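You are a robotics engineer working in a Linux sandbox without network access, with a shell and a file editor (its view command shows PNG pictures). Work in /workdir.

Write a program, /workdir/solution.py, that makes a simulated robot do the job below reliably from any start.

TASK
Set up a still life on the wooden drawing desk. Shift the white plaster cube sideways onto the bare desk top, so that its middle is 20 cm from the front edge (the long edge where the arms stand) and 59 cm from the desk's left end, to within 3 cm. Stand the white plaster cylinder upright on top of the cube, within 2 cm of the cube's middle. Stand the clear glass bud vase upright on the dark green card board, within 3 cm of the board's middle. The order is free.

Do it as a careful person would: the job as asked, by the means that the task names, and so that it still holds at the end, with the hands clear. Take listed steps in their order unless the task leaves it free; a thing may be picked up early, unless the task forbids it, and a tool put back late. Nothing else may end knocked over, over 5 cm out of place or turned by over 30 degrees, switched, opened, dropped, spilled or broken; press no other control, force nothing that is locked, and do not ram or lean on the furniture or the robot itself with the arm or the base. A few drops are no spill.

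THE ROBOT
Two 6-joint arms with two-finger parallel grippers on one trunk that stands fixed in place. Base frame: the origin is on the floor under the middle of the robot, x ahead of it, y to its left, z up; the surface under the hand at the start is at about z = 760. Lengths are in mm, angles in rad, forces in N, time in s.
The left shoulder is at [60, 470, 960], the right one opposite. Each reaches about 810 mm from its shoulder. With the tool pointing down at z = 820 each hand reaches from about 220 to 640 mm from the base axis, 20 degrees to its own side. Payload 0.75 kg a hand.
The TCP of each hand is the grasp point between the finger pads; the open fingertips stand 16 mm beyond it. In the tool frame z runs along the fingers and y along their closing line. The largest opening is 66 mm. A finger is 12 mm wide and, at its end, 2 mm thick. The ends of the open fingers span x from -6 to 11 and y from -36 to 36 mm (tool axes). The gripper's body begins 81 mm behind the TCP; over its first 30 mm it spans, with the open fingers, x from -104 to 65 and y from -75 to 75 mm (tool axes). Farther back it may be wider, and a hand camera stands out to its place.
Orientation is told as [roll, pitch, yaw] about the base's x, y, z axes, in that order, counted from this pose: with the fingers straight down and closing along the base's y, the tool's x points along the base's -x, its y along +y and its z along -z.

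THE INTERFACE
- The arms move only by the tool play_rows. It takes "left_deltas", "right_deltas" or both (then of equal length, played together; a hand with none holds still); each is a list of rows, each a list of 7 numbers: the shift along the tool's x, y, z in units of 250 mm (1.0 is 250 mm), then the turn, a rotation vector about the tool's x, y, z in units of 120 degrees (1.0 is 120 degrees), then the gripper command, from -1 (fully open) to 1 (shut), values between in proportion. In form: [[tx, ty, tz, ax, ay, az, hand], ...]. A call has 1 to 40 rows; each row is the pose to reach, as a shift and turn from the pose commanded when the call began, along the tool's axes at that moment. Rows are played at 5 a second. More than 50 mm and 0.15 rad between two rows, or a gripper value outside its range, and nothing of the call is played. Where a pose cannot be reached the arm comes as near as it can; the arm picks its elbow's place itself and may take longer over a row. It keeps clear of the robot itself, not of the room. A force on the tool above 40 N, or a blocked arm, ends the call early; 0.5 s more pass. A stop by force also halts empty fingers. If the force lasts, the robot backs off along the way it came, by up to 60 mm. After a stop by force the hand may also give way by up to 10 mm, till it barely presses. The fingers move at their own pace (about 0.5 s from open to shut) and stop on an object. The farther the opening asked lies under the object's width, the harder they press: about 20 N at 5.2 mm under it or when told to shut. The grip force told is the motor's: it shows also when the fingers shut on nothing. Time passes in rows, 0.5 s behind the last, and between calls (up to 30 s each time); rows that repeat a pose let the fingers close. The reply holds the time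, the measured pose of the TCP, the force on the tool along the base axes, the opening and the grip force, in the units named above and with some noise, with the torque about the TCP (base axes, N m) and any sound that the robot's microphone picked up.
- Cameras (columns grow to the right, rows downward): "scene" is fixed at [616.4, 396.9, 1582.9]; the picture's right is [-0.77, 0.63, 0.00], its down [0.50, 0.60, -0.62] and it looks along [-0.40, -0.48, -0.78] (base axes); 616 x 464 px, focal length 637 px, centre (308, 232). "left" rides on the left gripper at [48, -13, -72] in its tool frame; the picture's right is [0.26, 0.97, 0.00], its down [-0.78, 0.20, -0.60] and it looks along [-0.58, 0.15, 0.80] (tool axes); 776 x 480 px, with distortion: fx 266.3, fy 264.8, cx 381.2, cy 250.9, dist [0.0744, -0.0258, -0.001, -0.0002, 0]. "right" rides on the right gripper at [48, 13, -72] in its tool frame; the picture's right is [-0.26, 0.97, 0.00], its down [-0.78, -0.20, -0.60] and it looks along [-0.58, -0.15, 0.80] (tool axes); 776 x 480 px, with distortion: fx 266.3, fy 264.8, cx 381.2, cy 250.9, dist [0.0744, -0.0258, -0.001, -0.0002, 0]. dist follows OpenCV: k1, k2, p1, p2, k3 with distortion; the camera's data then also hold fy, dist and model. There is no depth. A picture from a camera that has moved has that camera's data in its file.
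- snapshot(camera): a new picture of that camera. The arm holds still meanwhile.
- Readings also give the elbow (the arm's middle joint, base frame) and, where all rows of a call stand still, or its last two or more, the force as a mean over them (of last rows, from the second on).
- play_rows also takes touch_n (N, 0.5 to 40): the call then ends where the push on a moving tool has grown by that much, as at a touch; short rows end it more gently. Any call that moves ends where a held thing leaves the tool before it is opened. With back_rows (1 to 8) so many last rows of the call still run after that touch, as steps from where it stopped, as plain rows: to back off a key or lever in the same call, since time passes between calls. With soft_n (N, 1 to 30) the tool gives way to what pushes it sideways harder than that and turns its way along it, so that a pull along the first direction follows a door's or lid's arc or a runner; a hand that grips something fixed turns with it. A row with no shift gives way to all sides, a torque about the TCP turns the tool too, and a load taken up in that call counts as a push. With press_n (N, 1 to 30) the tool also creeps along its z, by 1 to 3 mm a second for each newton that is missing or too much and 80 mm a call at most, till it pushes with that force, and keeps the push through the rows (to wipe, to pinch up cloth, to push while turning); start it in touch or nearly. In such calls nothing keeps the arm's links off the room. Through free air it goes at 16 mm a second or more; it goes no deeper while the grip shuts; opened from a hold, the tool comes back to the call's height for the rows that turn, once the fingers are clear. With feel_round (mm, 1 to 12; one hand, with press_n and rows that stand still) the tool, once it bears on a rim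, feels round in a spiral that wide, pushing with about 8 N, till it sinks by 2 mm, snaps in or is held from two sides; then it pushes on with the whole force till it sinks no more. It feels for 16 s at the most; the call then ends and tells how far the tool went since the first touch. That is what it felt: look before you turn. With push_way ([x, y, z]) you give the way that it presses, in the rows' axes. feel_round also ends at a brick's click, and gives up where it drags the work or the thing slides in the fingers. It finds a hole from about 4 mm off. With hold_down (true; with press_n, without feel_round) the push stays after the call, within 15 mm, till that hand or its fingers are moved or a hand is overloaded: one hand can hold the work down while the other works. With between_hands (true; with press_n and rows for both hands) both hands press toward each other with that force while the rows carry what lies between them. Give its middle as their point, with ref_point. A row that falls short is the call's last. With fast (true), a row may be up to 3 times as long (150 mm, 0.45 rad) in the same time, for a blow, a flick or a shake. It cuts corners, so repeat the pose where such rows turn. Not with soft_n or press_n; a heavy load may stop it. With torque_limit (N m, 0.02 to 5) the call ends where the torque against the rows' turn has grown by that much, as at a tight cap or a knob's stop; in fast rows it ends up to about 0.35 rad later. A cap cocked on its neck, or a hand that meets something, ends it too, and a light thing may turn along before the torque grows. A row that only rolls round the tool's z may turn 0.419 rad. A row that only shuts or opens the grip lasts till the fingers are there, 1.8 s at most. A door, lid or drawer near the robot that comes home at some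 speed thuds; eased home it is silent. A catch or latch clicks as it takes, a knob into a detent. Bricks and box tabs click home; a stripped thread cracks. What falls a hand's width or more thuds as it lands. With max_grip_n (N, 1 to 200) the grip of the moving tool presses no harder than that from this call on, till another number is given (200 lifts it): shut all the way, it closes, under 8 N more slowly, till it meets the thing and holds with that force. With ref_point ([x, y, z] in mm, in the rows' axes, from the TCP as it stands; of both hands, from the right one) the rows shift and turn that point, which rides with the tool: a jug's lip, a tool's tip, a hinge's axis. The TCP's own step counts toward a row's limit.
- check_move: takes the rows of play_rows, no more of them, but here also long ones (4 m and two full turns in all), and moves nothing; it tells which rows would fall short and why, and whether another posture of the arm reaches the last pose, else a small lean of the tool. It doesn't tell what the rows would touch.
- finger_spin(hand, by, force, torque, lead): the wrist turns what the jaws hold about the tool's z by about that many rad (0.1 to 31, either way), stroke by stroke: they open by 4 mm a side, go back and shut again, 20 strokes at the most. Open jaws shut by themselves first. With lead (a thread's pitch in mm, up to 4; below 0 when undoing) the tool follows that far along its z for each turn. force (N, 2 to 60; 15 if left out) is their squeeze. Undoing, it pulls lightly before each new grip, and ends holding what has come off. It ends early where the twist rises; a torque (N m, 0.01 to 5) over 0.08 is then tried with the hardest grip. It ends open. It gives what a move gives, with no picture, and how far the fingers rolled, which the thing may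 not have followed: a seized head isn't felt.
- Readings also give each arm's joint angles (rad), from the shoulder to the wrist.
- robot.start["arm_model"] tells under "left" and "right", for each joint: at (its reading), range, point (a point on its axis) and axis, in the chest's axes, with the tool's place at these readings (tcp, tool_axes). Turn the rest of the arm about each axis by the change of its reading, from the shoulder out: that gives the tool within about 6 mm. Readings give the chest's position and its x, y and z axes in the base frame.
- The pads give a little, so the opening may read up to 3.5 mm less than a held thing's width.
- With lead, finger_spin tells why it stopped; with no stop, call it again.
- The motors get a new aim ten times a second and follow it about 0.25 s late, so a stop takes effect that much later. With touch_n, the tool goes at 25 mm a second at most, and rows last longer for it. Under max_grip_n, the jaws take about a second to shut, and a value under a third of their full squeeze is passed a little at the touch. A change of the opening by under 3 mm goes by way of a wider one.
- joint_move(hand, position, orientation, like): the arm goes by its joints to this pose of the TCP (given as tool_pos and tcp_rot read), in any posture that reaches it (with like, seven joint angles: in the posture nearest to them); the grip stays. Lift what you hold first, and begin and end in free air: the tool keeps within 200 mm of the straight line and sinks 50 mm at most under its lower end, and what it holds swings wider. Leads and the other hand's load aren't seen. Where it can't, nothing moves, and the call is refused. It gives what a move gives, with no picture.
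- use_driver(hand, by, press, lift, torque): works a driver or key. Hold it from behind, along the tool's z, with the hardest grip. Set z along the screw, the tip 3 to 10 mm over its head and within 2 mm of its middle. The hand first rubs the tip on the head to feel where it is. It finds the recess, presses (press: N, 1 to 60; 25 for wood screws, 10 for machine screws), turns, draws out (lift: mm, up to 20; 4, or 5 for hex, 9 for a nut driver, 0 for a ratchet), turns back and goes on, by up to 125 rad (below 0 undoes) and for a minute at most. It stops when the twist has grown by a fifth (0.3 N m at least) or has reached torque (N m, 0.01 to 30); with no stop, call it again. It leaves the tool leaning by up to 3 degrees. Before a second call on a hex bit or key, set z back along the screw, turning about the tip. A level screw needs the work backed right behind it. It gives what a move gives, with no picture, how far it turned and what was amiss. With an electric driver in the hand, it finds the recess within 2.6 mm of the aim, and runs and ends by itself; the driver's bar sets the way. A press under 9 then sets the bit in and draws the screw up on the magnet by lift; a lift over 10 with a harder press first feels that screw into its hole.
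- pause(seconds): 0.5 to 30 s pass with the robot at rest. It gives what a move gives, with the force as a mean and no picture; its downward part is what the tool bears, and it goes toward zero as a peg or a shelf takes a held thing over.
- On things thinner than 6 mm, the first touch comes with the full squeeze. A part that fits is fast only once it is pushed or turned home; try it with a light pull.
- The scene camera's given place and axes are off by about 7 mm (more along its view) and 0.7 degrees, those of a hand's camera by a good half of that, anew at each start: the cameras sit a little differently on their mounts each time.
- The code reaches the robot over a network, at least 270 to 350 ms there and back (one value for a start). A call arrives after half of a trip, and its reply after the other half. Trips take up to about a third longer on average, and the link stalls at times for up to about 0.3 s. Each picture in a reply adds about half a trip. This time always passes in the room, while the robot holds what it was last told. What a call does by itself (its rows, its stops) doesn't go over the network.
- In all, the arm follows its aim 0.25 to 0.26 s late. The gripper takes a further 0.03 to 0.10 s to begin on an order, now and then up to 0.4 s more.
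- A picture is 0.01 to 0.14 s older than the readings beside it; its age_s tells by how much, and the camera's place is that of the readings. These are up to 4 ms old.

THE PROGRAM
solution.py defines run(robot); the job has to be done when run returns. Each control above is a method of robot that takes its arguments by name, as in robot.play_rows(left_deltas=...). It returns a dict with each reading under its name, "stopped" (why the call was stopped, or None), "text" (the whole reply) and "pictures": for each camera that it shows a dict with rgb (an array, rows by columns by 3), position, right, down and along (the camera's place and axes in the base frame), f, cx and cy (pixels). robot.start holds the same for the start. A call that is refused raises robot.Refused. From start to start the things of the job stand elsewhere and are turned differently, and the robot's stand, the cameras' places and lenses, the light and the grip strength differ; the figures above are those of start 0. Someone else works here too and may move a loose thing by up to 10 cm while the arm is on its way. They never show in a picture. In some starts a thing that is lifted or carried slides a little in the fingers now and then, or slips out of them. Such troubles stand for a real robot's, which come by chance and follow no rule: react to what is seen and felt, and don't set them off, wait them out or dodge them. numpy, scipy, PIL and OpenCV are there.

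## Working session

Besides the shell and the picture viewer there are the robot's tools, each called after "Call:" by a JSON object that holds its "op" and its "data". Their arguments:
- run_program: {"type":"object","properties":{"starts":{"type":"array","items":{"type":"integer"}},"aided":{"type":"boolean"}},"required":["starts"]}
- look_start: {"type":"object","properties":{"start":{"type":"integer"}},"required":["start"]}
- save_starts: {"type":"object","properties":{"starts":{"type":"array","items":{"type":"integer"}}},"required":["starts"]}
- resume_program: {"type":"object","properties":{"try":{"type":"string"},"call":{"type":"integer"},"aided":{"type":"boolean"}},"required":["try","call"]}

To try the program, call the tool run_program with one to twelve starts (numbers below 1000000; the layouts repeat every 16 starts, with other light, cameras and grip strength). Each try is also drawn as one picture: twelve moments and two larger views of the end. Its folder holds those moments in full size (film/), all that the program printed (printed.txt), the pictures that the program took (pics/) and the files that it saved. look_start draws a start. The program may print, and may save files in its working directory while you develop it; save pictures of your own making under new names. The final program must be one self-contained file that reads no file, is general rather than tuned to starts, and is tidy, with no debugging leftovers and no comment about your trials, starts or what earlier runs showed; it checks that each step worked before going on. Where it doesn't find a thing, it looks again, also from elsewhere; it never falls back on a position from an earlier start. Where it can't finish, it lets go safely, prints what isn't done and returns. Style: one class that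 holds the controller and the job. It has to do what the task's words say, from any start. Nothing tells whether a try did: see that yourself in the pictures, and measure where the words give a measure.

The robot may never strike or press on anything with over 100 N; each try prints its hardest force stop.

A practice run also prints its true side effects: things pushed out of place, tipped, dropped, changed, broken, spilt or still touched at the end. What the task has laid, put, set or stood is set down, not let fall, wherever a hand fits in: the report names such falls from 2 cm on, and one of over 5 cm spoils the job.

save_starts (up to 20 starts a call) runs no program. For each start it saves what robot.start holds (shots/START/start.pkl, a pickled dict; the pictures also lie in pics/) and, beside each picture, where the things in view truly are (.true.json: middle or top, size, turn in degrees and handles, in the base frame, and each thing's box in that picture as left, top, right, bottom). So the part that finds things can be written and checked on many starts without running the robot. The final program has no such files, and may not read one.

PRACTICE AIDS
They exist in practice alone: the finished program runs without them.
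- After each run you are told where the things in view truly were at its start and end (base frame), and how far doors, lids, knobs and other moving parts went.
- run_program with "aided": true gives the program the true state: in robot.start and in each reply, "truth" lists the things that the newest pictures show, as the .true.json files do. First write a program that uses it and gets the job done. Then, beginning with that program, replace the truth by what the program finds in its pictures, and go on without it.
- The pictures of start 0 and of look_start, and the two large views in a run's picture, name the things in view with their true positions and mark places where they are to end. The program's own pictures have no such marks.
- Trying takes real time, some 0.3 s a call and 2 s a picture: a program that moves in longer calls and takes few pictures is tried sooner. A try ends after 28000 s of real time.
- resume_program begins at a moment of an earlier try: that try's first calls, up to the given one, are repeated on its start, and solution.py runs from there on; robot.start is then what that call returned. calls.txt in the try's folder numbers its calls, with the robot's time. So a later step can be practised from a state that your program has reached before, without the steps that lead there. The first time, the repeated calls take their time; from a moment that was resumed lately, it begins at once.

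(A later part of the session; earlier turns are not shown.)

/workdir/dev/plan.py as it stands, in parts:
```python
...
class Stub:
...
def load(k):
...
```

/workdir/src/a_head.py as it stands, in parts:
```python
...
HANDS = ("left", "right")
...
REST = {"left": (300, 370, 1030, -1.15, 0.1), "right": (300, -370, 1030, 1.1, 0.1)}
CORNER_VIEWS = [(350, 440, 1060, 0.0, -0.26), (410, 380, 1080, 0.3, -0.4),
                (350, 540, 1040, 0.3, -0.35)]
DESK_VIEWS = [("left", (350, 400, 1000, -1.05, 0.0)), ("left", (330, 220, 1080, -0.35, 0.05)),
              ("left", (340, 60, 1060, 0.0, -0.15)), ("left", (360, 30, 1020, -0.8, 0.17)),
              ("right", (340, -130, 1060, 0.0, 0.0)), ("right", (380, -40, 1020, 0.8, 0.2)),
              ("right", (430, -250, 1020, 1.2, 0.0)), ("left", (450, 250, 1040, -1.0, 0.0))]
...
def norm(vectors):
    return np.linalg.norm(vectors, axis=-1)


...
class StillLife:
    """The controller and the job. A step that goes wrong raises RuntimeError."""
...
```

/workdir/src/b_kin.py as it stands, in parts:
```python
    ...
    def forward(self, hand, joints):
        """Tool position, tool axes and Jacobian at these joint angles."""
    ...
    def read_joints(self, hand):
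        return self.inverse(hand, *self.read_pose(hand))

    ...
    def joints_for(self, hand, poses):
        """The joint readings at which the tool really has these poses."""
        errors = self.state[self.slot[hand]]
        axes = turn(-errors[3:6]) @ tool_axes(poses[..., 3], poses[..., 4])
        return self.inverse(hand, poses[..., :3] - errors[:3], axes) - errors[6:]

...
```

```bash
cd /workdir && grep -v '^\S* \s*[0-9]* \(cube\|vase\|board\|desk\) conf' runs/008_start11/dev.txt | tail -40 | cut -c1-300; cat dev/ly.py; cat dev/plan.py; ls dev runs
```

```text
194 lower l [ 429. -109.  887.] miss [0.7 0.3 3.3] Fz 3.0 w 16.7 # [1, 1, 1, -1, -1, 1] [-1, 1, 1, 1, -1, -1] [-0.1, -6.1, 2.0, 5.3, -0.8, 2.5]
195 lower l [ 429. -109.  885.] miss [-0.9  0.3 -2.7] Fz 2.0 w 16.7 # [-1, 1, 1, 1, -1, -1] [-1, 1, 1, 1, -1, -1] [0.0, 4.2, -1.1, -3.5, 3.9, 3.2]
197 lower l [ 429. -109.  878.] miss [ 1.  -2.   4.2] Fz 6.4 w 16.7 # [-1, 1, 1, 1, -1, -1] [-1, 1, 1, -1, -1, 1] [0.1, -1.3, -6.8, -2.9, -4.1, -5.6]
198 lower l [ 429. -109.  877.] miss [ 0.6 -2.2  4.8] Fz 9.1 w 16.7 # [-1, 1, 1, -1, -1, 1] [-1, 1, 1, 1, 1, 1] [-1.2, -2.8, -6.0, 0.3, -4.3, -1.6]
202 grip left -1.0 65.5 0.0 [ 429.91 -111.5   880.46   -1.2     0.62]
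204 release l [417. -79. 929.] miss [-1.2  1.9 -6.4] Fz 0.2 w 65.5 # [-1, 1, 1, 1, 1, 1] [1, -1, 1, -1, -1, 1] [0.6, 8.4, -1.5, 1.0, 13.6, 2.8]
207 transfer l [402. -40. 986.] miss [-0.4  0.5  2.3] Fz 0.7 w 65.5 # [1, -1, 1, -1, -1, 1] [1, -1, 1, -1, 1, 1] [0.9, -8.8, 10.6, -5.5, -10.2, 7.1]
207 LOOK 24 left [402.04 -38.79 988.62  -1.2    0.62]
207     24 cube DISC  NO s0.43 v0.44 [423.15 -95.71   0.45] 
207     24 board DISC  NO s0.57 v0.54 [ 429.83 -108.94    0.  ] 
207 PLAN left cylinder [311.87 140.69 827.75  -1.8    0.35] [421.52  29.62 887.75  -1.8    0.35] mid [336.7  115.15 870.19  -1.8    0.35] cost 0.83
212 travel l [322. 184. 950.] miss [-1.5 -0.   6. ] Fz 7.7 w 65.5 # [1, -1, 1, -1, 1, 1] [1, 1, 1, -1, -1, 1] [-0.1, -17.7, 3.1, -5.2, 2.4, 1.1]
212 LOOK 25 left [320.56 184.15 956.    -1.8    0.36]
212     25 cylinder conf  ok s0.98 v1.00 [312.06 140.96   0.  ] [312.03 140.83   0.  ]
216 take l [317. 161. 884.] miss [ 0.6 -0.6 -1.1] Fz 5.6 w 65.5 # [1, 1, 1, -1, -1, 1] [-1, 1, 1, -1, -1, 1] [1.8, 6.1, -4.2, -4.2, 2.2, 5.4]
216 LOOK 26 left [317.47 160.46 882.64  -1.8    0.35]
216     26 cylinder conf  ok s1.00 v1.00 [312.01 141.1    0.  ] [312.05 140.96   0.  ]
219 take l [317. 161. 884.] miss [ 1.1  0.5 -0.1] Fz -2.8 w 65.5 # [-1, 1, 1, -1, -1, 1] [-1, -1, 1, 1, -1, -1] [1.3, 0.6, -1.1, 3.6, -1.2, 2.0]
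221 take l [314. 148. 848.] miss [-1.1 -0.4 -0.3] Fz 6.5 w 65.5 # [-1, -1, 1, 1, -1, -1] [-1, 1, 1, -1, -1, 1] [-3.5, -1.5, 3.5, 0.7, -4.8, -6.7]
223 take l [312. 141. 827.] miss [ 1.9 -0.8  1.5] Fz 4.8 w 65.5 # [-1, 1, 1, -1, -1, 1] [-1, 1, -1, -1, -1, 1] [2.5, -0.7, -4.2, -2.6, 0.5, 0.4]
226 grip left 1.0 53.3 32.0 [314.31 139.45 829.05  -1.79   0.35]
228 carry l [312. 141. 865.] miss [-1.7  2.3 -3.8] Fz -13.4 w 53.3 # [-1, 1, -1, -1, -1, 1] [-1, -1, -1, 1, 1, -1] [-2.1, 5.5, 3.5, 11.7, 2.5, -3.7]
229 carry l [312. 141. 865.] miss [ 0.2 -0.7  0.6] Fz -13.1 w 53.3 # [-1, -1, -1, 1, 1, -1] [1, -1, -1, -1, 1, 1] [1.5, 1.2, -3.2, -5.7, 3.8, 4.9]
232 TEXT ['stopped in row 11 (left hand): the held thing left the tool; the commanded pose is now the measured one']
232 carry l [422.  30. 925.] miss [-40.   42.4 -10.6] Fz -1.6 w 0.0 # [1, -1, -1, -1, 1, 1] [0, 0, 0, 0, 0, 0] [2.3, -194.9, 371.2, -16.9, -152.3, 45.4]
232 LETGO
235 grip left -1.0 66.0 0.1 [380.83  72.4  914.81  -1.79   0.34]
238 release l [385.  92. 971.] miss [-0.9  0.5  6.6] Fz -9.1 w 66.0 # [0, 0, 0, 0, 0, 0] [1, -1, -1, 1, 1, -1] [-0.1, -17.3, 6.6, -1.6, -4.0, -1.9]
238 LOOK 27 left [384.37  92.7  977.58  -1.79   0.35]
238 LOOK 28 right [ 294.53 -370.25 1032.2     1.1     0.12]
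238 LOOK 29 scene 
238     27 cylinder DISC  NO s0.50 v0.75 [417.07  61.09   0.  ] 
238     28 cylinder DISC  NO s0.47 v0.94 [ 399.82 -161.53    0.  ] 
238     29 cylinder DISC  NO s0.37 v0.81 [ 433.24 -107.      0.  ] 
238     27 cylinder DISC lying NO s0.93 v0.47 [ 524.48 -270.69    1.59] 
238     28 cylinder DISC lying NO s0.87 v0.48 [ 524.79 -384.55    1.6 ] 
238     29 cylinder DISC lying ok s0.97 v1.00 [432.79 258.94   2.97] [432.79 258.94   2.97]
238 LETGO
238 LETGO
238 END {'desk': array([221.14, 618.02,  -0.  ]), 'board': array([ 428.51, -109.07,    0.  ]), 'cube': array([421.22,  28.07,  -0.01]), 'cylinder': array([432.79, 258.94,   2.97]), 'vase': array([ 427.98, -110.62,    0.  ])} [759.57]
import sys; sys.path.insert(0,'dev')
from plan import *
rng=np.random.default_rng(0)
for name in('cylinder','vase'):
  out=[]
  for i in range(40):
    s,T=load(1 if i%2 else 4); g=s.goal('cube'); s.expect('cube',np.r_[g,0]); s.set_by_hand.add('cube')
    o='vase' if name=='cylinder' else 'cylinder'; s.expect(o,np.r_[s.goal(o),0]); s.set_by_hand.add(o)
    while 1:
        p=g+[rng.uniform(-140,70),rng.uniform(0 if name=='cylinder' else -220,220)]
        if norm(p-g)>(105 if name=='cylinder' else 130): break
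    h=rng.uniform(-np.pi,np.pi); s.expect(name,np.r_[p,h]); s.lying.add(name)
    t=time.time(); n,sp=s.wishes()[0]; P=s.plan(n,sp,s.layout())
    out.append(f'{p[0]:.0f},{p[1]:.0f},{np.degrees(h):.0f}:'+(f'{P.hand[0]}{np.degrees(P.start[4]):.0f}/{P.cost:.1f}' if P else 'NONE'))
  print(name,' '.join(out))
import sys,time,pickle,json,glob
import numpy as np
np.set_printoptions(suppress=True,linewidth=200,precision=2)
exec(compile(''.join(open('src/'+f).read() for f in ('a_head.py','b_kin.py','c_vision.py','d_job.py')),'solution.py','exec'))
NAMES={'plaster cube':'cube','plaster cylinder':'cylinder','bud vase':'vase','mount board':'board','desk front strip':'desk'}
class Stub:
    def __init__(s,start): s.start=start
def load(k):
    s=StillLife(Stub(pickle.load(open(f'shots/{k}/start.pkl','rb')))); T={}
    for f in glob.glob(f'shots/{k}/pics/*.true.json'):
        J=json.load(open(f)); J=J if isinstance(J,list) else J['things']
        for t in J:
            n=NAMES.get(t['name'])
            if n and n not in T and not(n=='board' and t['centre'][1]<-400):
                T[n]=np.r_[t['centre'][:2],np.radians(t.get('yaw',0))] if n!='desk' else np.r_[np.array(t['top'][:2])+[-135,685],0]
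    if 'board' in T: T['board'][2]=0; T.setdefault('desk',T['board']+[-210,730,0])
    for n,p in T.items(): s.expect(n,p)
    return s,T
def sim(s,say=True):
    out=[]
    for i in range(8):
        if not s.undone(): return out
        t=time.time(); p=s.next_plan(); out.append(p)
        if say: print('   ',p.hand,p.name,p.start,p.end,'bow',(p.way[10,:2]-(p.start+p.end)[:2]/2),'cost %.2f'%p.cost,'lee %.2f'%s.leeway(p.hand,p.way).min(),'%.1fs'%(time.time()-t))
        s.expect(p.name,np.r_[p.end[:2],s.place(p.name)[2]+p.end[3]-p.start[3]]); s.set_by_hand.add(p.name)
    raise RuntimeError('loop')
if __name__=='__main__':
  for k in range(16):
    s,T=load(k); print(k,{n:p.round(1).tolist() for n,p in T.items() if n in THINGS})
    if len(T)<5: continue
    try: sim(s)
    except RuntimeError as e: print('   FAIL',e)
dev:
a.py
base.py
disc.py
err.py
fing.py
fric.py
kin.py
low.py
ly.py
off.py
plan.py
rep.py
summ.py
vase.py
vis.py

runs:
002_start0
003_start4
003_start6
004_start1
004_start13
004_start15
004_start2
004_start5
004_start8
005_start8
006_start0
006_start2
007_start1
007_start3
007_start4
007_start5
007_start6
007_start7
007_start8
007_start9
008_start1
008_start10
008_start11
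008_start12
008_start13
008_start14
```

```bash
cd /workdir && cat > dev/force.py <<'E'
import sys; sys.path.insert(0,'dev')
from plan import *
rows=[]
for d in sorted(glob.glob('runs/00[678]*')):
    try: L=pickle.load(open(d+'/log.pkl','rb'))
    except Exception as e: print(d,e); continue
    s=StillLife(Stub(L[0][1])); T=[]
    for name,m in L[1:]:
        if name not in HANDS: continue
        s.reading=m; q=s.read_joints(name); J=s.forward(name,q)[2].copy(); J[:3]/=1000
        F=np.r_[m[name+'_force'],m[name+'_ft_torque']]; tau=J.T@F
        rows.append(np.r_[q,tau,norm(F[:3])]); T.append(np.r_[name=='left',tau])
    T=np.array(T)
    print(d,[np.abs(T[T[:,0]==h,1:]).max(0) for h in (1,0)])
R=np.array(rows)
for lo,hi in ((0,.5),(.5,.6),(.6,.7),(.7,.8),(.8,1),(1,1.3),(1.3,3)):
    m=(R[:,2]>=lo)&(R[:,2]<hi)
    if m.any(): print(lo,hi,m.sum(),np.sort(R[m,-1])[-5:])
s=StillLife(Stub(pickle.load(open('runs/008_start13/log.pkl','rb'))[0][1]))
print(vars(s.arms['right']))
for p in ([429,95,914,1,.52],[448,95,901,1,.52],[429,95,877,1,.52]):
    q=s.joints_for('right',np.array(p,float)); J=s.forward('right',q)[2]; J[:3]/=1000
    print(q); print(np.linalg.inv(J.T)[:3])
E
python3 dev/force.py
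```

```text
runs/006_start0 [array([1.99, 3.51, 6.27, 0.81, 5.54, 0.07]), array([1.26, 4.24, 7.51, 0.8 , 5.18, 0.05])]
runs/006_start2 [array([1.22, 3.85, 6.07, 0.57, 4.9 , 0.09]), array([1.32, 2.63, 5.65, 0.35, 4.29, 0.09])]
runs/007_start1 [array([0.95, 3.65, 7.  , 0.44, 5.83, 0.07]), array([2.05, 4.41, 6.81, 0.41, 5.02, 0.09])]
runs/007_start3 [array([0.9 , 2.94, 6.86, 0.43, 5.46, 0.08]), array([2.3 , 2.99, 7.04, 0.59, 5.12, 0.07])]
runs/007_start4 [array([1.37, 4.06, 5.42, 0.49, 4.76, 0.05]), array([1.09, 2.63, 6.01, 0.73, 4.29, 0.05])]
runs/007_start5 [array([1.3 , 3.67, 6.7 , 0.49, 5.21, 0.07]), array([1.35, 4.46, 6.83, 0.62, 5.24, 0.11])]
runs/007_start6 [array([1.3 , 3.73, 7.13, 0.86, 5.45, 0.09]), array([2.07, 2.96, 6.76, 0.62, 5.05, 0.08])]
runs/007_start7 [array([1.16, 4.47, 6.62, 0.54, 5.33, 0.06]), array([1.89, 3.25, 6.61, 0.62, 4.37, 0.05])]
runs/007_start8 [array([1.33, 4.83, 7.39, 0.46, 5.77, 0.07]), array([1.86, 3.4 , 6.96, 0.6 , 5.16, 0.09])]
runs/007_start9 [array([0.67, 2.65, 6.6 , 0.5 , 5.22, 0.09]), array([1.58, 4.21, 6.75, 0.68, 5.05, 0.11])]
runs/008_start1 [array([2.13, 4.6 , 6.6 , 0.45, 5.25, 0.05]), array([1.08, 4.28, 6.79, 0.75, 5.16, 0.08])]
runs/008_start10 [array([1.22, 4.28, 6.49, 0.28, 5.15, 0.08]), array([1.94, 3.6 , 6.77, 0.63, 5.1 , 0.08])]
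runs/008_start11 [array([1.33, 4.13, 7.51, 0.62, 5.84, 0.09]), array([2.06, 3.19, 6.43, 0.96, 4.41, 0.1 ])]
runs/008_start12 [array([0.53, 4.36, 6.07, 0.49, 5.08, 0.06]), array([1.22, 3.85, 6.85, 0.79, 5.12, 0.09])]
runs/008_start13 [array([0.68, 2.39, 6.66, 0.35, 5.18, 0.07]), array([1.19, 4.76, 6.91, 0.94, 5.23, 0.07])]
runs/008_start14 [array([1.98, 4.49, 6.86, 0.73, 5.42, 0.07]), array([1.32, 3.67, 6.67, 0.62, 5.18, 0.08])]
0 0.5 68 [34.32 34.62 34.79 35.18 35.76]
0.6 0.7 5 [ 5.36  8.69 25.26 27.75 29.13]
0.7 0.8 139 [30.32 30.74 30.82 30.95 31.6 ]
0.8 1 114 [25.46 25.56 25.65 25.82 27.54]
1 1.3 190 [22.74 23.13 23.13 23.34 24.  ]
1.3 3 384 [18.07 18.19 18.19 18.63 18.7 ]
{'shoulder': array([  60.1, -470. ,  960. ]), 'upper': np.float64(305.8599189171409), 'fore': np.float64(300.07349099845527), 'tool': np.float64(199.81666597158508), 'eye': array([ 48.3 ,  13.49, -72.32]), 'eye_axes': array([[-0.26, -0.78, -0.58],
       [ 0.97, -0.21, -0.15],
       [ 0.  , -0.6 ,  0.8 ]]), 'mount': array([0., 0., 0., 0., 0., 0.]), 'lag': array([0., 0., 0., 0., 0., 0.]), 'grip': -1.0, 'last_look': array([0., 0., 0., 0., 0., 0.])}
[ 0.99 -0.45  0.47  0.01  1.03 -0.01]
[[ -1.45   3.97  -7.61   0.83   3.65  -1.67]
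 [  0.95   6.06 -11.63  -0.57   5.56   1.14]
 [  0.    -0.13  -3.08  -0.01   3.21   0.02]]
[ 0.96 -0.36  0.34  0.02  1.07 -0.04]
[[ -1.4    5.58 -10.9    0.73   5.35  -1.47]
 [  0.97   8.04 -15.71  -0.64   7.65   1.29]
 [  0.     0.2   -3.73  -0.04   3.53   0.08]]
[ 0.99 -0.43  0.56  0.01  0.93 -0.01]
[[-1.45  3.36 -6.49  0.89  3.14 -1.78]
 [ 0.95  5.13 -9.91 -0.61  4.78  1.22]
 [-0.   -0.77 -1.86 -0.01  2.64  0.02]]
```

View /workdir/runs/008_start11/film.png

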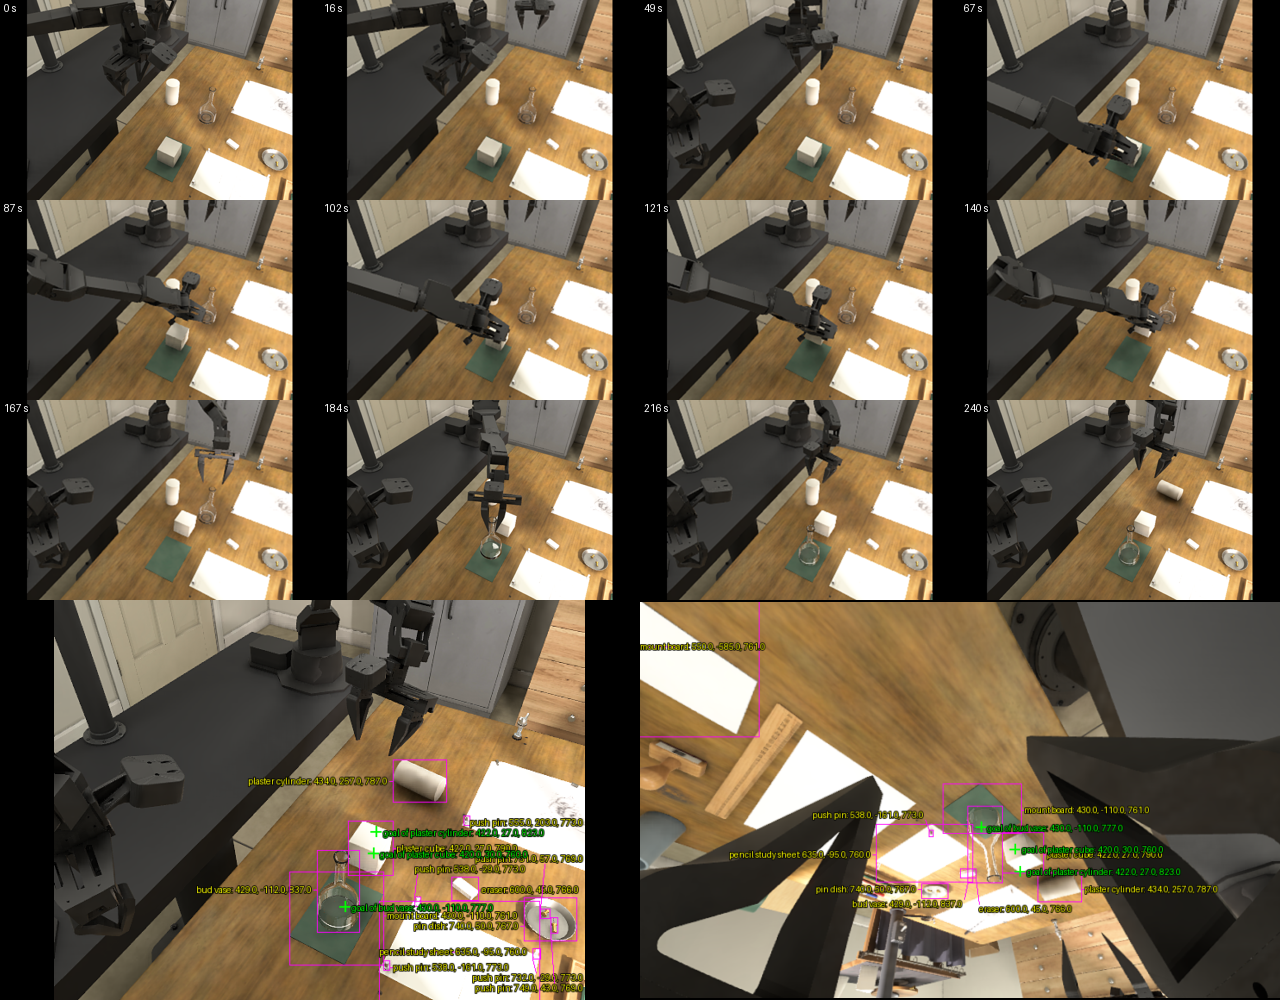

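```bash
cd /workdir && cat > dev/views.py <<'E'
import sys; sys.path.insert(0,'dev')
from plan import *
for k in (0,1,2,3):
    s,T=load(k); print(k,s.arms['left'].shoulder,[s.read_joints(h) for h in HANDS])
for h,p in [*REST.items(),*[('left',p) for p in CORNER_VIEWS],*DESK_VIEWS]:
    print(h,p,s.joints_for(h,np.array(p,float)))
E
python3 dev/views.py; python3 dev/plan.py | cut -c1-170
```

```text
0 [ 60.  470.  959.9] [array([-1.05, -1.11,  0.95,  0.  ,  1.74, -1.05]), array([ 0.87, -1.31,  1.25,  0.  ,  1.64,  0.87])]
1 [ 60.  470.1 960. ] [array([-1.06, -1.03,  0.9 ,  0.  ,  1.71, -1.06]), array([ 1.04, -1.23,  1.15, -0.  ,  1.66,  1.04])]
2 [ 59.7 470.  960. ] [array([-1.05, -1.11,  1.03,  0.  ,  1.67, -1.05]), array([ 0.9 , -1.1 ,  1.06, -0.  ,  1.62,  0.9 ])]
3 [ 59.9 470.  960.1] [array([-0.92, -1.01,  1.06,  0.  ,  1.53, -0.92]), array([ 0.88, -1.2 ,  1.07, -0.  ,  1.71,  0.88])]
left (300, 370, 1030, -1.15, 0.1) [-0.34 -1.74  1.85 -0.07  1.39  0.82]
right (300, -370, 1030, 1.1, 0.1) [ 0.34 -1.74  1.85  0.07  1.39 -0.77]
left (350, 440, 1060, 0.0, -0.26) [-0.09 -1.43  1.46 -0.02  1.8  -0.09]
left (410, 380, 1080, 0.3, -0.4) [-0.16 -1.13  1.04 -0.19  2.02 -0.51]
left (350, 540, 1040, 0.3, -0.35) [ 0.25 -1.35  1.45 -0.02  1.82 -0.05]
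left (350, 400, 1000, -1.05, 0.0) [-0.24 -1.55  1.77 -0.    1.35  0.81]
left (330, 220, 1080, -0.35, 0.05) [-0.76 -1.38  1.31  0.02  1.59 -0.41]
left (340, 60, 1060, 0.0, -0.15) [-0.92 -0.72  0.4  -0.13  1.98 -0.97]
left (360, 30, 1020, -0.8, 0.17) [-0.98 -0.86  0.77  0.03  1.49 -0.18]
right (340, -130, 1060, 0.0, 0.0) [ 0.88 -1.09  0.99 -0.    1.67  0.88]
right (380, -40, 1020, 0.8, 0.2) [ 0.94 -0.87  0.79 -0.03  1.45  0.14]
right (430, -250, 1020, 1.2, 0.0) [ 0.54 -1.13  1.18  0.    1.51 -0.66]
left (450, 250, 1040, -1.0, 0.0) [-0.51 -1.07  1.03 -0.    1.61  0.49]
0 {'cube': [480.0, -160.0, -1.6], 'cylinder': [350.0, 184.0, -3.0], 'vase': [478.0, 113.0, 2.0]}
    right cube [ 480.   -160.    802.      1.57    0.44] [470.   -20.   800.     1.57   0.44] bow [  0. -30.] cost 0.61 lee 0.32 0.2s
    left cylinder [350.   184.   828.     0.     0.44] [470.   -20.   888.    -0.4    0.44] bow [  0. -60.] cost 1.46 lee 0.29 0.2s
    left vase [478.   113.   878.    -1.8    0.35] [365.    95.   878.    -1.8    0.35] bow [0. 0.] cost 0.38 lee 0.53 2.8s
    right vase [365.    95.   878.     1.     0.44] [ 480.   -160.    880.      1.      0.44] bow [-60. -30.] cost 1.40 lee 0.36 0.1s
1 {'cube': [480.0, -160.0, -1.6], 'cylinder': [384.0, 106.0, 2.9], 'vase': [525.0, 202.0, -0.3]}
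    right cube [ 480.   -160.    802.      1.57    0.44] [470.   -20.   800.     1.57   0.44] bow [  0. -30.] cost 0.61 lee 0.33 0.1s
    left cylinder [384.   106.   828.    -1.4    0.44] [470.   -20.   888.    -1.2    0.44] bow [ 0. 60.] cost 0.93 lee 0.35 0.3s
    left vase [525.   202.   878.    -1.8    0.35] [390.    95.   878.    -1.8    0.35] bow [0. 0.] cost 0.58 lee 0.53 3.6s
    right vase [390.    95.   878.     0.8    0.44] [ 480.   -160.    880.      0.8     0.44] bow [-60. -60.] cost 1.66 lee 0.23 0.1s
2 {'cube': [430.0, -110.0, -1.6], 'cylinder': [329.0, 142.0, -0.2], 'vase': [543.0, 133.0, 2.0]}
    right cube [ 430.   -110.    802.      1.57    0.44] [420.    30.   800.     1.57   0.44] bow [  0. -30.] cost 0.62 lee 0.32 0.1s
    left vase [543.   133.   878.    -1.     0.61] [ 430.   -110.    880.     -1.      0.61] bow [ 30. -30.] cost 2.74 lee 0.25 0.1s
    left cylinder [329.   142.   828.    -1.8    0.35] [420.    30.   888.    -1.8    0.35] bow [ 0. 60.] cost 0.81 lee 0.50 0.3s
3 {'cube': [430.0, -110.0, -1.6], 'cylinder': [403.0, 168.0, 2.5], 'vase': [508.0, 98.0, -1.7]}
    right cube [ 430.   -110.    802.      0.      0.61] [420.    30.   800.     0.     0.61] bow [  0. -30.] cost 1.14 lee 0.27 0.3s
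    left vase [508.    98.   878.    -1.     0.61] [ 430.   -110.    880.     -1.      0.61] bow [60.  0.] cost 2.67 lee 0.26 0.1s
    left cylinder [403.   168.   828.    -1.8    0.35] [420.    30.   888.    -1.8    0.35] bow [ 0. 60.] cost 0.69 lee 0.50 0.1s
4 {'cube': [430.0, -110.0, -1.6], 'cylinder': [377.0, 176.0, -2.6], 'vase': [525.0, 134.0, -0.2]}
    right cube [ 430.   -110.    802.      1.57    0.52] [420.    30.   800.     1.57   0.52] bow [0. 0.] cost 0.66 lee 0.36 0.1s
    left vase [525.   134.   878.    -1.     0.61] [ 430.   -110.    880.     -1.      0.61] bow [ 30. -30.] cost 2.85 lee 0.26 0.1s
    left cylinder [377.   176.   828.    -1.8    0.35] [420.    30.   888.    -1.8    0.35] bow [ 0. 30.] cost 0.73 lee 0.50 0.1s
5 {'cube': [480.0, -160.0, -1.6], 'cylinder': [382.0, 65.0, 1.0], 'vase': [462.0, 161.0, -1.8]}
    right cube [ 480.   -160.    802.      1.57    0.44] [470.   -20.   800.     1.57   0.44] bow [  0. -30.] cost 0.63 lee 0.32 0.1s
    left cylinder [382.    65.   828.    -0.6    0.44] [470.   -20.   888.    -0.6    0.44] bow [-60.  30.] cost 0.98 lee 0.36 0.3s
    left vase [462.   161.   878.    -2.2    0.35] [365.    95.   878.    -2.2    0.35] bow [0. 0.] cost 0.39 lee 0.57 3.1s
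    right vase [365.    95.   878.     1.     0.44] [ 480.   -160.    880.      1.      0.44] bow [-60. -30.] cost 1.40 lee 0.36 0.1s
6 {'cube': [430.0, -110.0, -1.6], 'cylinder': [328.0, 174.0, -2.8], 'vase': [462.0, 178.0, 2.3]}
    right cube [ 430.   -110.    802.      1.57    0.44] [420.    30.   800.     1.57   0.44] bow [  0. -30.] cost 0.62 lee 0.32 0.3s
    left vase [462.   178.   878.    -1.4    0.61] [ 430.   -110.    880.     -1.2     0.61] bow [90.  0.] cost 2.96 lee 0.22 0.1s
    left cylinder [328.   174.   828.    -1.8    0.35] [420.    30.   888.    -1.8    0.35] bow [-30.  60.] cost 0.81 lee 0.50 0.3s
7 {'cube': [430.0, -160.0, -1.6], 'cylinder': [268.0, 172.0, -1.2], 'vase': [382.0, 75.0, 3.1]}
    right cube [ 430.   -160.    802.      1.57    0.61] [420.   -20.   800.     1.57   0.61] bow [  0. -30.] cost 0.84 lee 0.48 0.2s
    right vase [382.    75.   878.     1.2    0.44] [ 430.   -160.    880.      1.2     0.44] bow [-90.   0.] cost 2.02 lee 0.40 0.1s
    left cylinder [268.   172.   828.    -1.8    0.35] [420.   -20.   888.    -1.6    0.35] bow [60.  0.] cost 1.44 lee 0.38 0.2s
8 {'cube': [430.0, -160.0, -1.6], 'cylinder': [411.0, 111.0, -1.7], 'vase': [513.0, 2.0, 2.6]}
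    right cube [ 430.   -160.    802.      0.      0.52] [420.   -20.   800.     0.     0.52] bow [-30. -30.] cost 1.34 lee 0.41 0.1s
    right vase [513.     2.   878.     0.8    0.44] [ 430.   -160.    880.      0.8     0.44] bow [   0. -120.] cost 1.91 lee 0.19 0.1s
    left cylinder [411.   111.   828.    -1.2    0.35] [420.   -20.   888.    -1.2    0.35] bow [ 0. 60.] cost 0.67 lee 0.45 0.2s
9 {'cube': [480.0, -160.0, -1.6], 'cylinder': [505.0, 174.0, 1.7], 'vase': [454.0, 80.0, -0.6]}
    right cube [ 480.   -160.    802.      1.57    0.52] [470.   -20.   800.     1.57   0.52] bow [  0. -30.] cost 0.83 lee 0.35 0.1s
    right vase [454.    80.   878.     1.2    0.61] [ 480.   -160.    880.      1.2     0.61] bow [-120.   30.] cost 2.33 lee 0.27 0.1s
    left cylinder [505.   174.   828.    -1.     0.44] [470.   -20.   888.    -1.     0.44] bow [ 0. 60.] cost 0.84 lee 0.38 0.1s
10 {'cube': [480.0, -110.0, -1.6], 'cylinder': [359.0, 129.0, 1.1], 'vase': [494.0, 193.0, 2.5]}
    right cube [ 480.   -110.    802.      1.57    0.52] [470.    30.   800.     1.57   0.52] bow [  0. -30.] cost 1.03 lee 0.20 0.1s
    left cylinder [359.   129.   828.    -0.2    0.35] [470.    30.   888.    -0.2    0.35] bow [-30.  30.] cost 0.83 lee 0.42 0.2s
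    left vase [494.   193.   878.    -0.8    0.35] [365.    70.   878.    -0.8    0.35] bow [-30.   0.] cost 0.63 lee 0.56 3.6s
    right vase [365.    70.   878.     0.2    0.44] [ 480.   -110.    880.      0.2     0.44] bow [-30. -60.] cost 1.12 lee 0.28 0.1s
11 {'cube': [430.0, -110.0, -1.6], 'cylinder': [312.0, 140.0, -1.5], 'vase': [474.0, 121.0, -0.5]}
    right cube [ 430.   -110.    802.      1.57    0.61] [420.    30.   800.     1.57   0.61] bow [  0. -30.] cost 0.86 lee 0.38 0.3s
    left vase [474.   121.   878.    -1.2    0.61] [ 430.   -110.    880.     -1.2     0.61] bow [90. 30.] cost 3.01 lee 0.23 0.1s
    left cylinder [312.   140.   828.    -1.8    0.35] [420.    30.   888.    -1.8    0.35] bow [-30.  30.] cost 0.81 lee 0.50 0.2s
12 {'cube': [430.0, -160.0, -1.6], 'cylinder': [395.0, 194.0, -0.5], 'vase': [427.0, 93.0, 0.9]}
    right cube [ 430.   -160.    802.      1.57    0.44] [420.   -20.   800.     1.57   0.44] bow [0. 0.] cost 0.56 lee 0.46 0.2s
    right vase [427.    93.   878.     1.2    0.52] [ 430.   -160.    880.      1.2     0.52] bow [-120.   30.] cost 2.26 lee 0.23 0.1s
    left cylinder [395.   194.   828.    -1.4    0.35] [420.   -20.   888.    -1.4    0.35] bow [ 0. 60.] cost 0.86 lee 0.42 0.1s
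13 {'cube': [430.0, -160.0, -1.6], 'cylinder': [323.0, 17.0, 1.0], 'vase': [422.0, 97.0, -1.7]}
    right cube [ 430.   -160.    802.      1.57    0.52] [420.   -20.   800.     2.     0.52] bow [  0. -30.] cost 1.58 lee 0.36 0.2s
    right vase [422.    97.   878.     1.     0.52] [ 430.   -160.    880.      1.2     0.52] bow [120.   0.] cost 3.25 lee 0.05 0.1s
    left cylinder [323.    17.   828.    -0.6    0.35] [420.   -20.   888.    -0.6    0.35] bow [-30.  60.] cost 0.83 lee 0.44 0.3s
14 {'cube': [480.0, -160.0, -1.6], 'cylinder': [404.0, 125.0, 1.6], 'vase': [500.0, 176.0, -3.1]}
    right cube [ 480.   -160.    802.      1.57    0.44] [470.   -20.   800.     1.57   0.44] bow [  0. -30.] cost 0.61 lee 0.32 0.1s
    left cylinder [404.   125.   828.     0.     0.44] [470.   -20.   888.    -0.6    0.44] bow [-30.  30.] cost 1.00 lee 0.36 0.3s
    left vase [500.   176.   878.    -2.     0.35] [365.    95.   878.    -2.     0.35] bow [0. 0.] cost 0.52 lee 0.53 3.2s
    right vase [365.    95.   878.     1.     0.44] [ 480.   -160.    880.      1.      0.44] bow [-60. -30.] cost 1.40 lee 0.36 0.1s
15 {'cube': [430.0, -60.0, -1.6], 'cylinder': [311.0, 182.0, -0.5], 'vase': [458.0, 196.0, 2.9]}
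    right cube [430.   -60.   802.     1.57   0.52] [420.    80.   800.     1.57   0.52] bow [  0. -30.] cost 1.09 lee 0.19 0.3s
    left vase [458.   196.   878.    -1.     0.44] [430.   -60.   880.    -1.     0.44] bow [90.  0.] cost 2.31 lee 0.30 0.1s
    left cylinder [311.   182.   828.    -2.2    0.35] [420.    80.   888.    -2.2    0.35] bow [-30.  30.] cost 0.82 lee 0.54 0.2s
```

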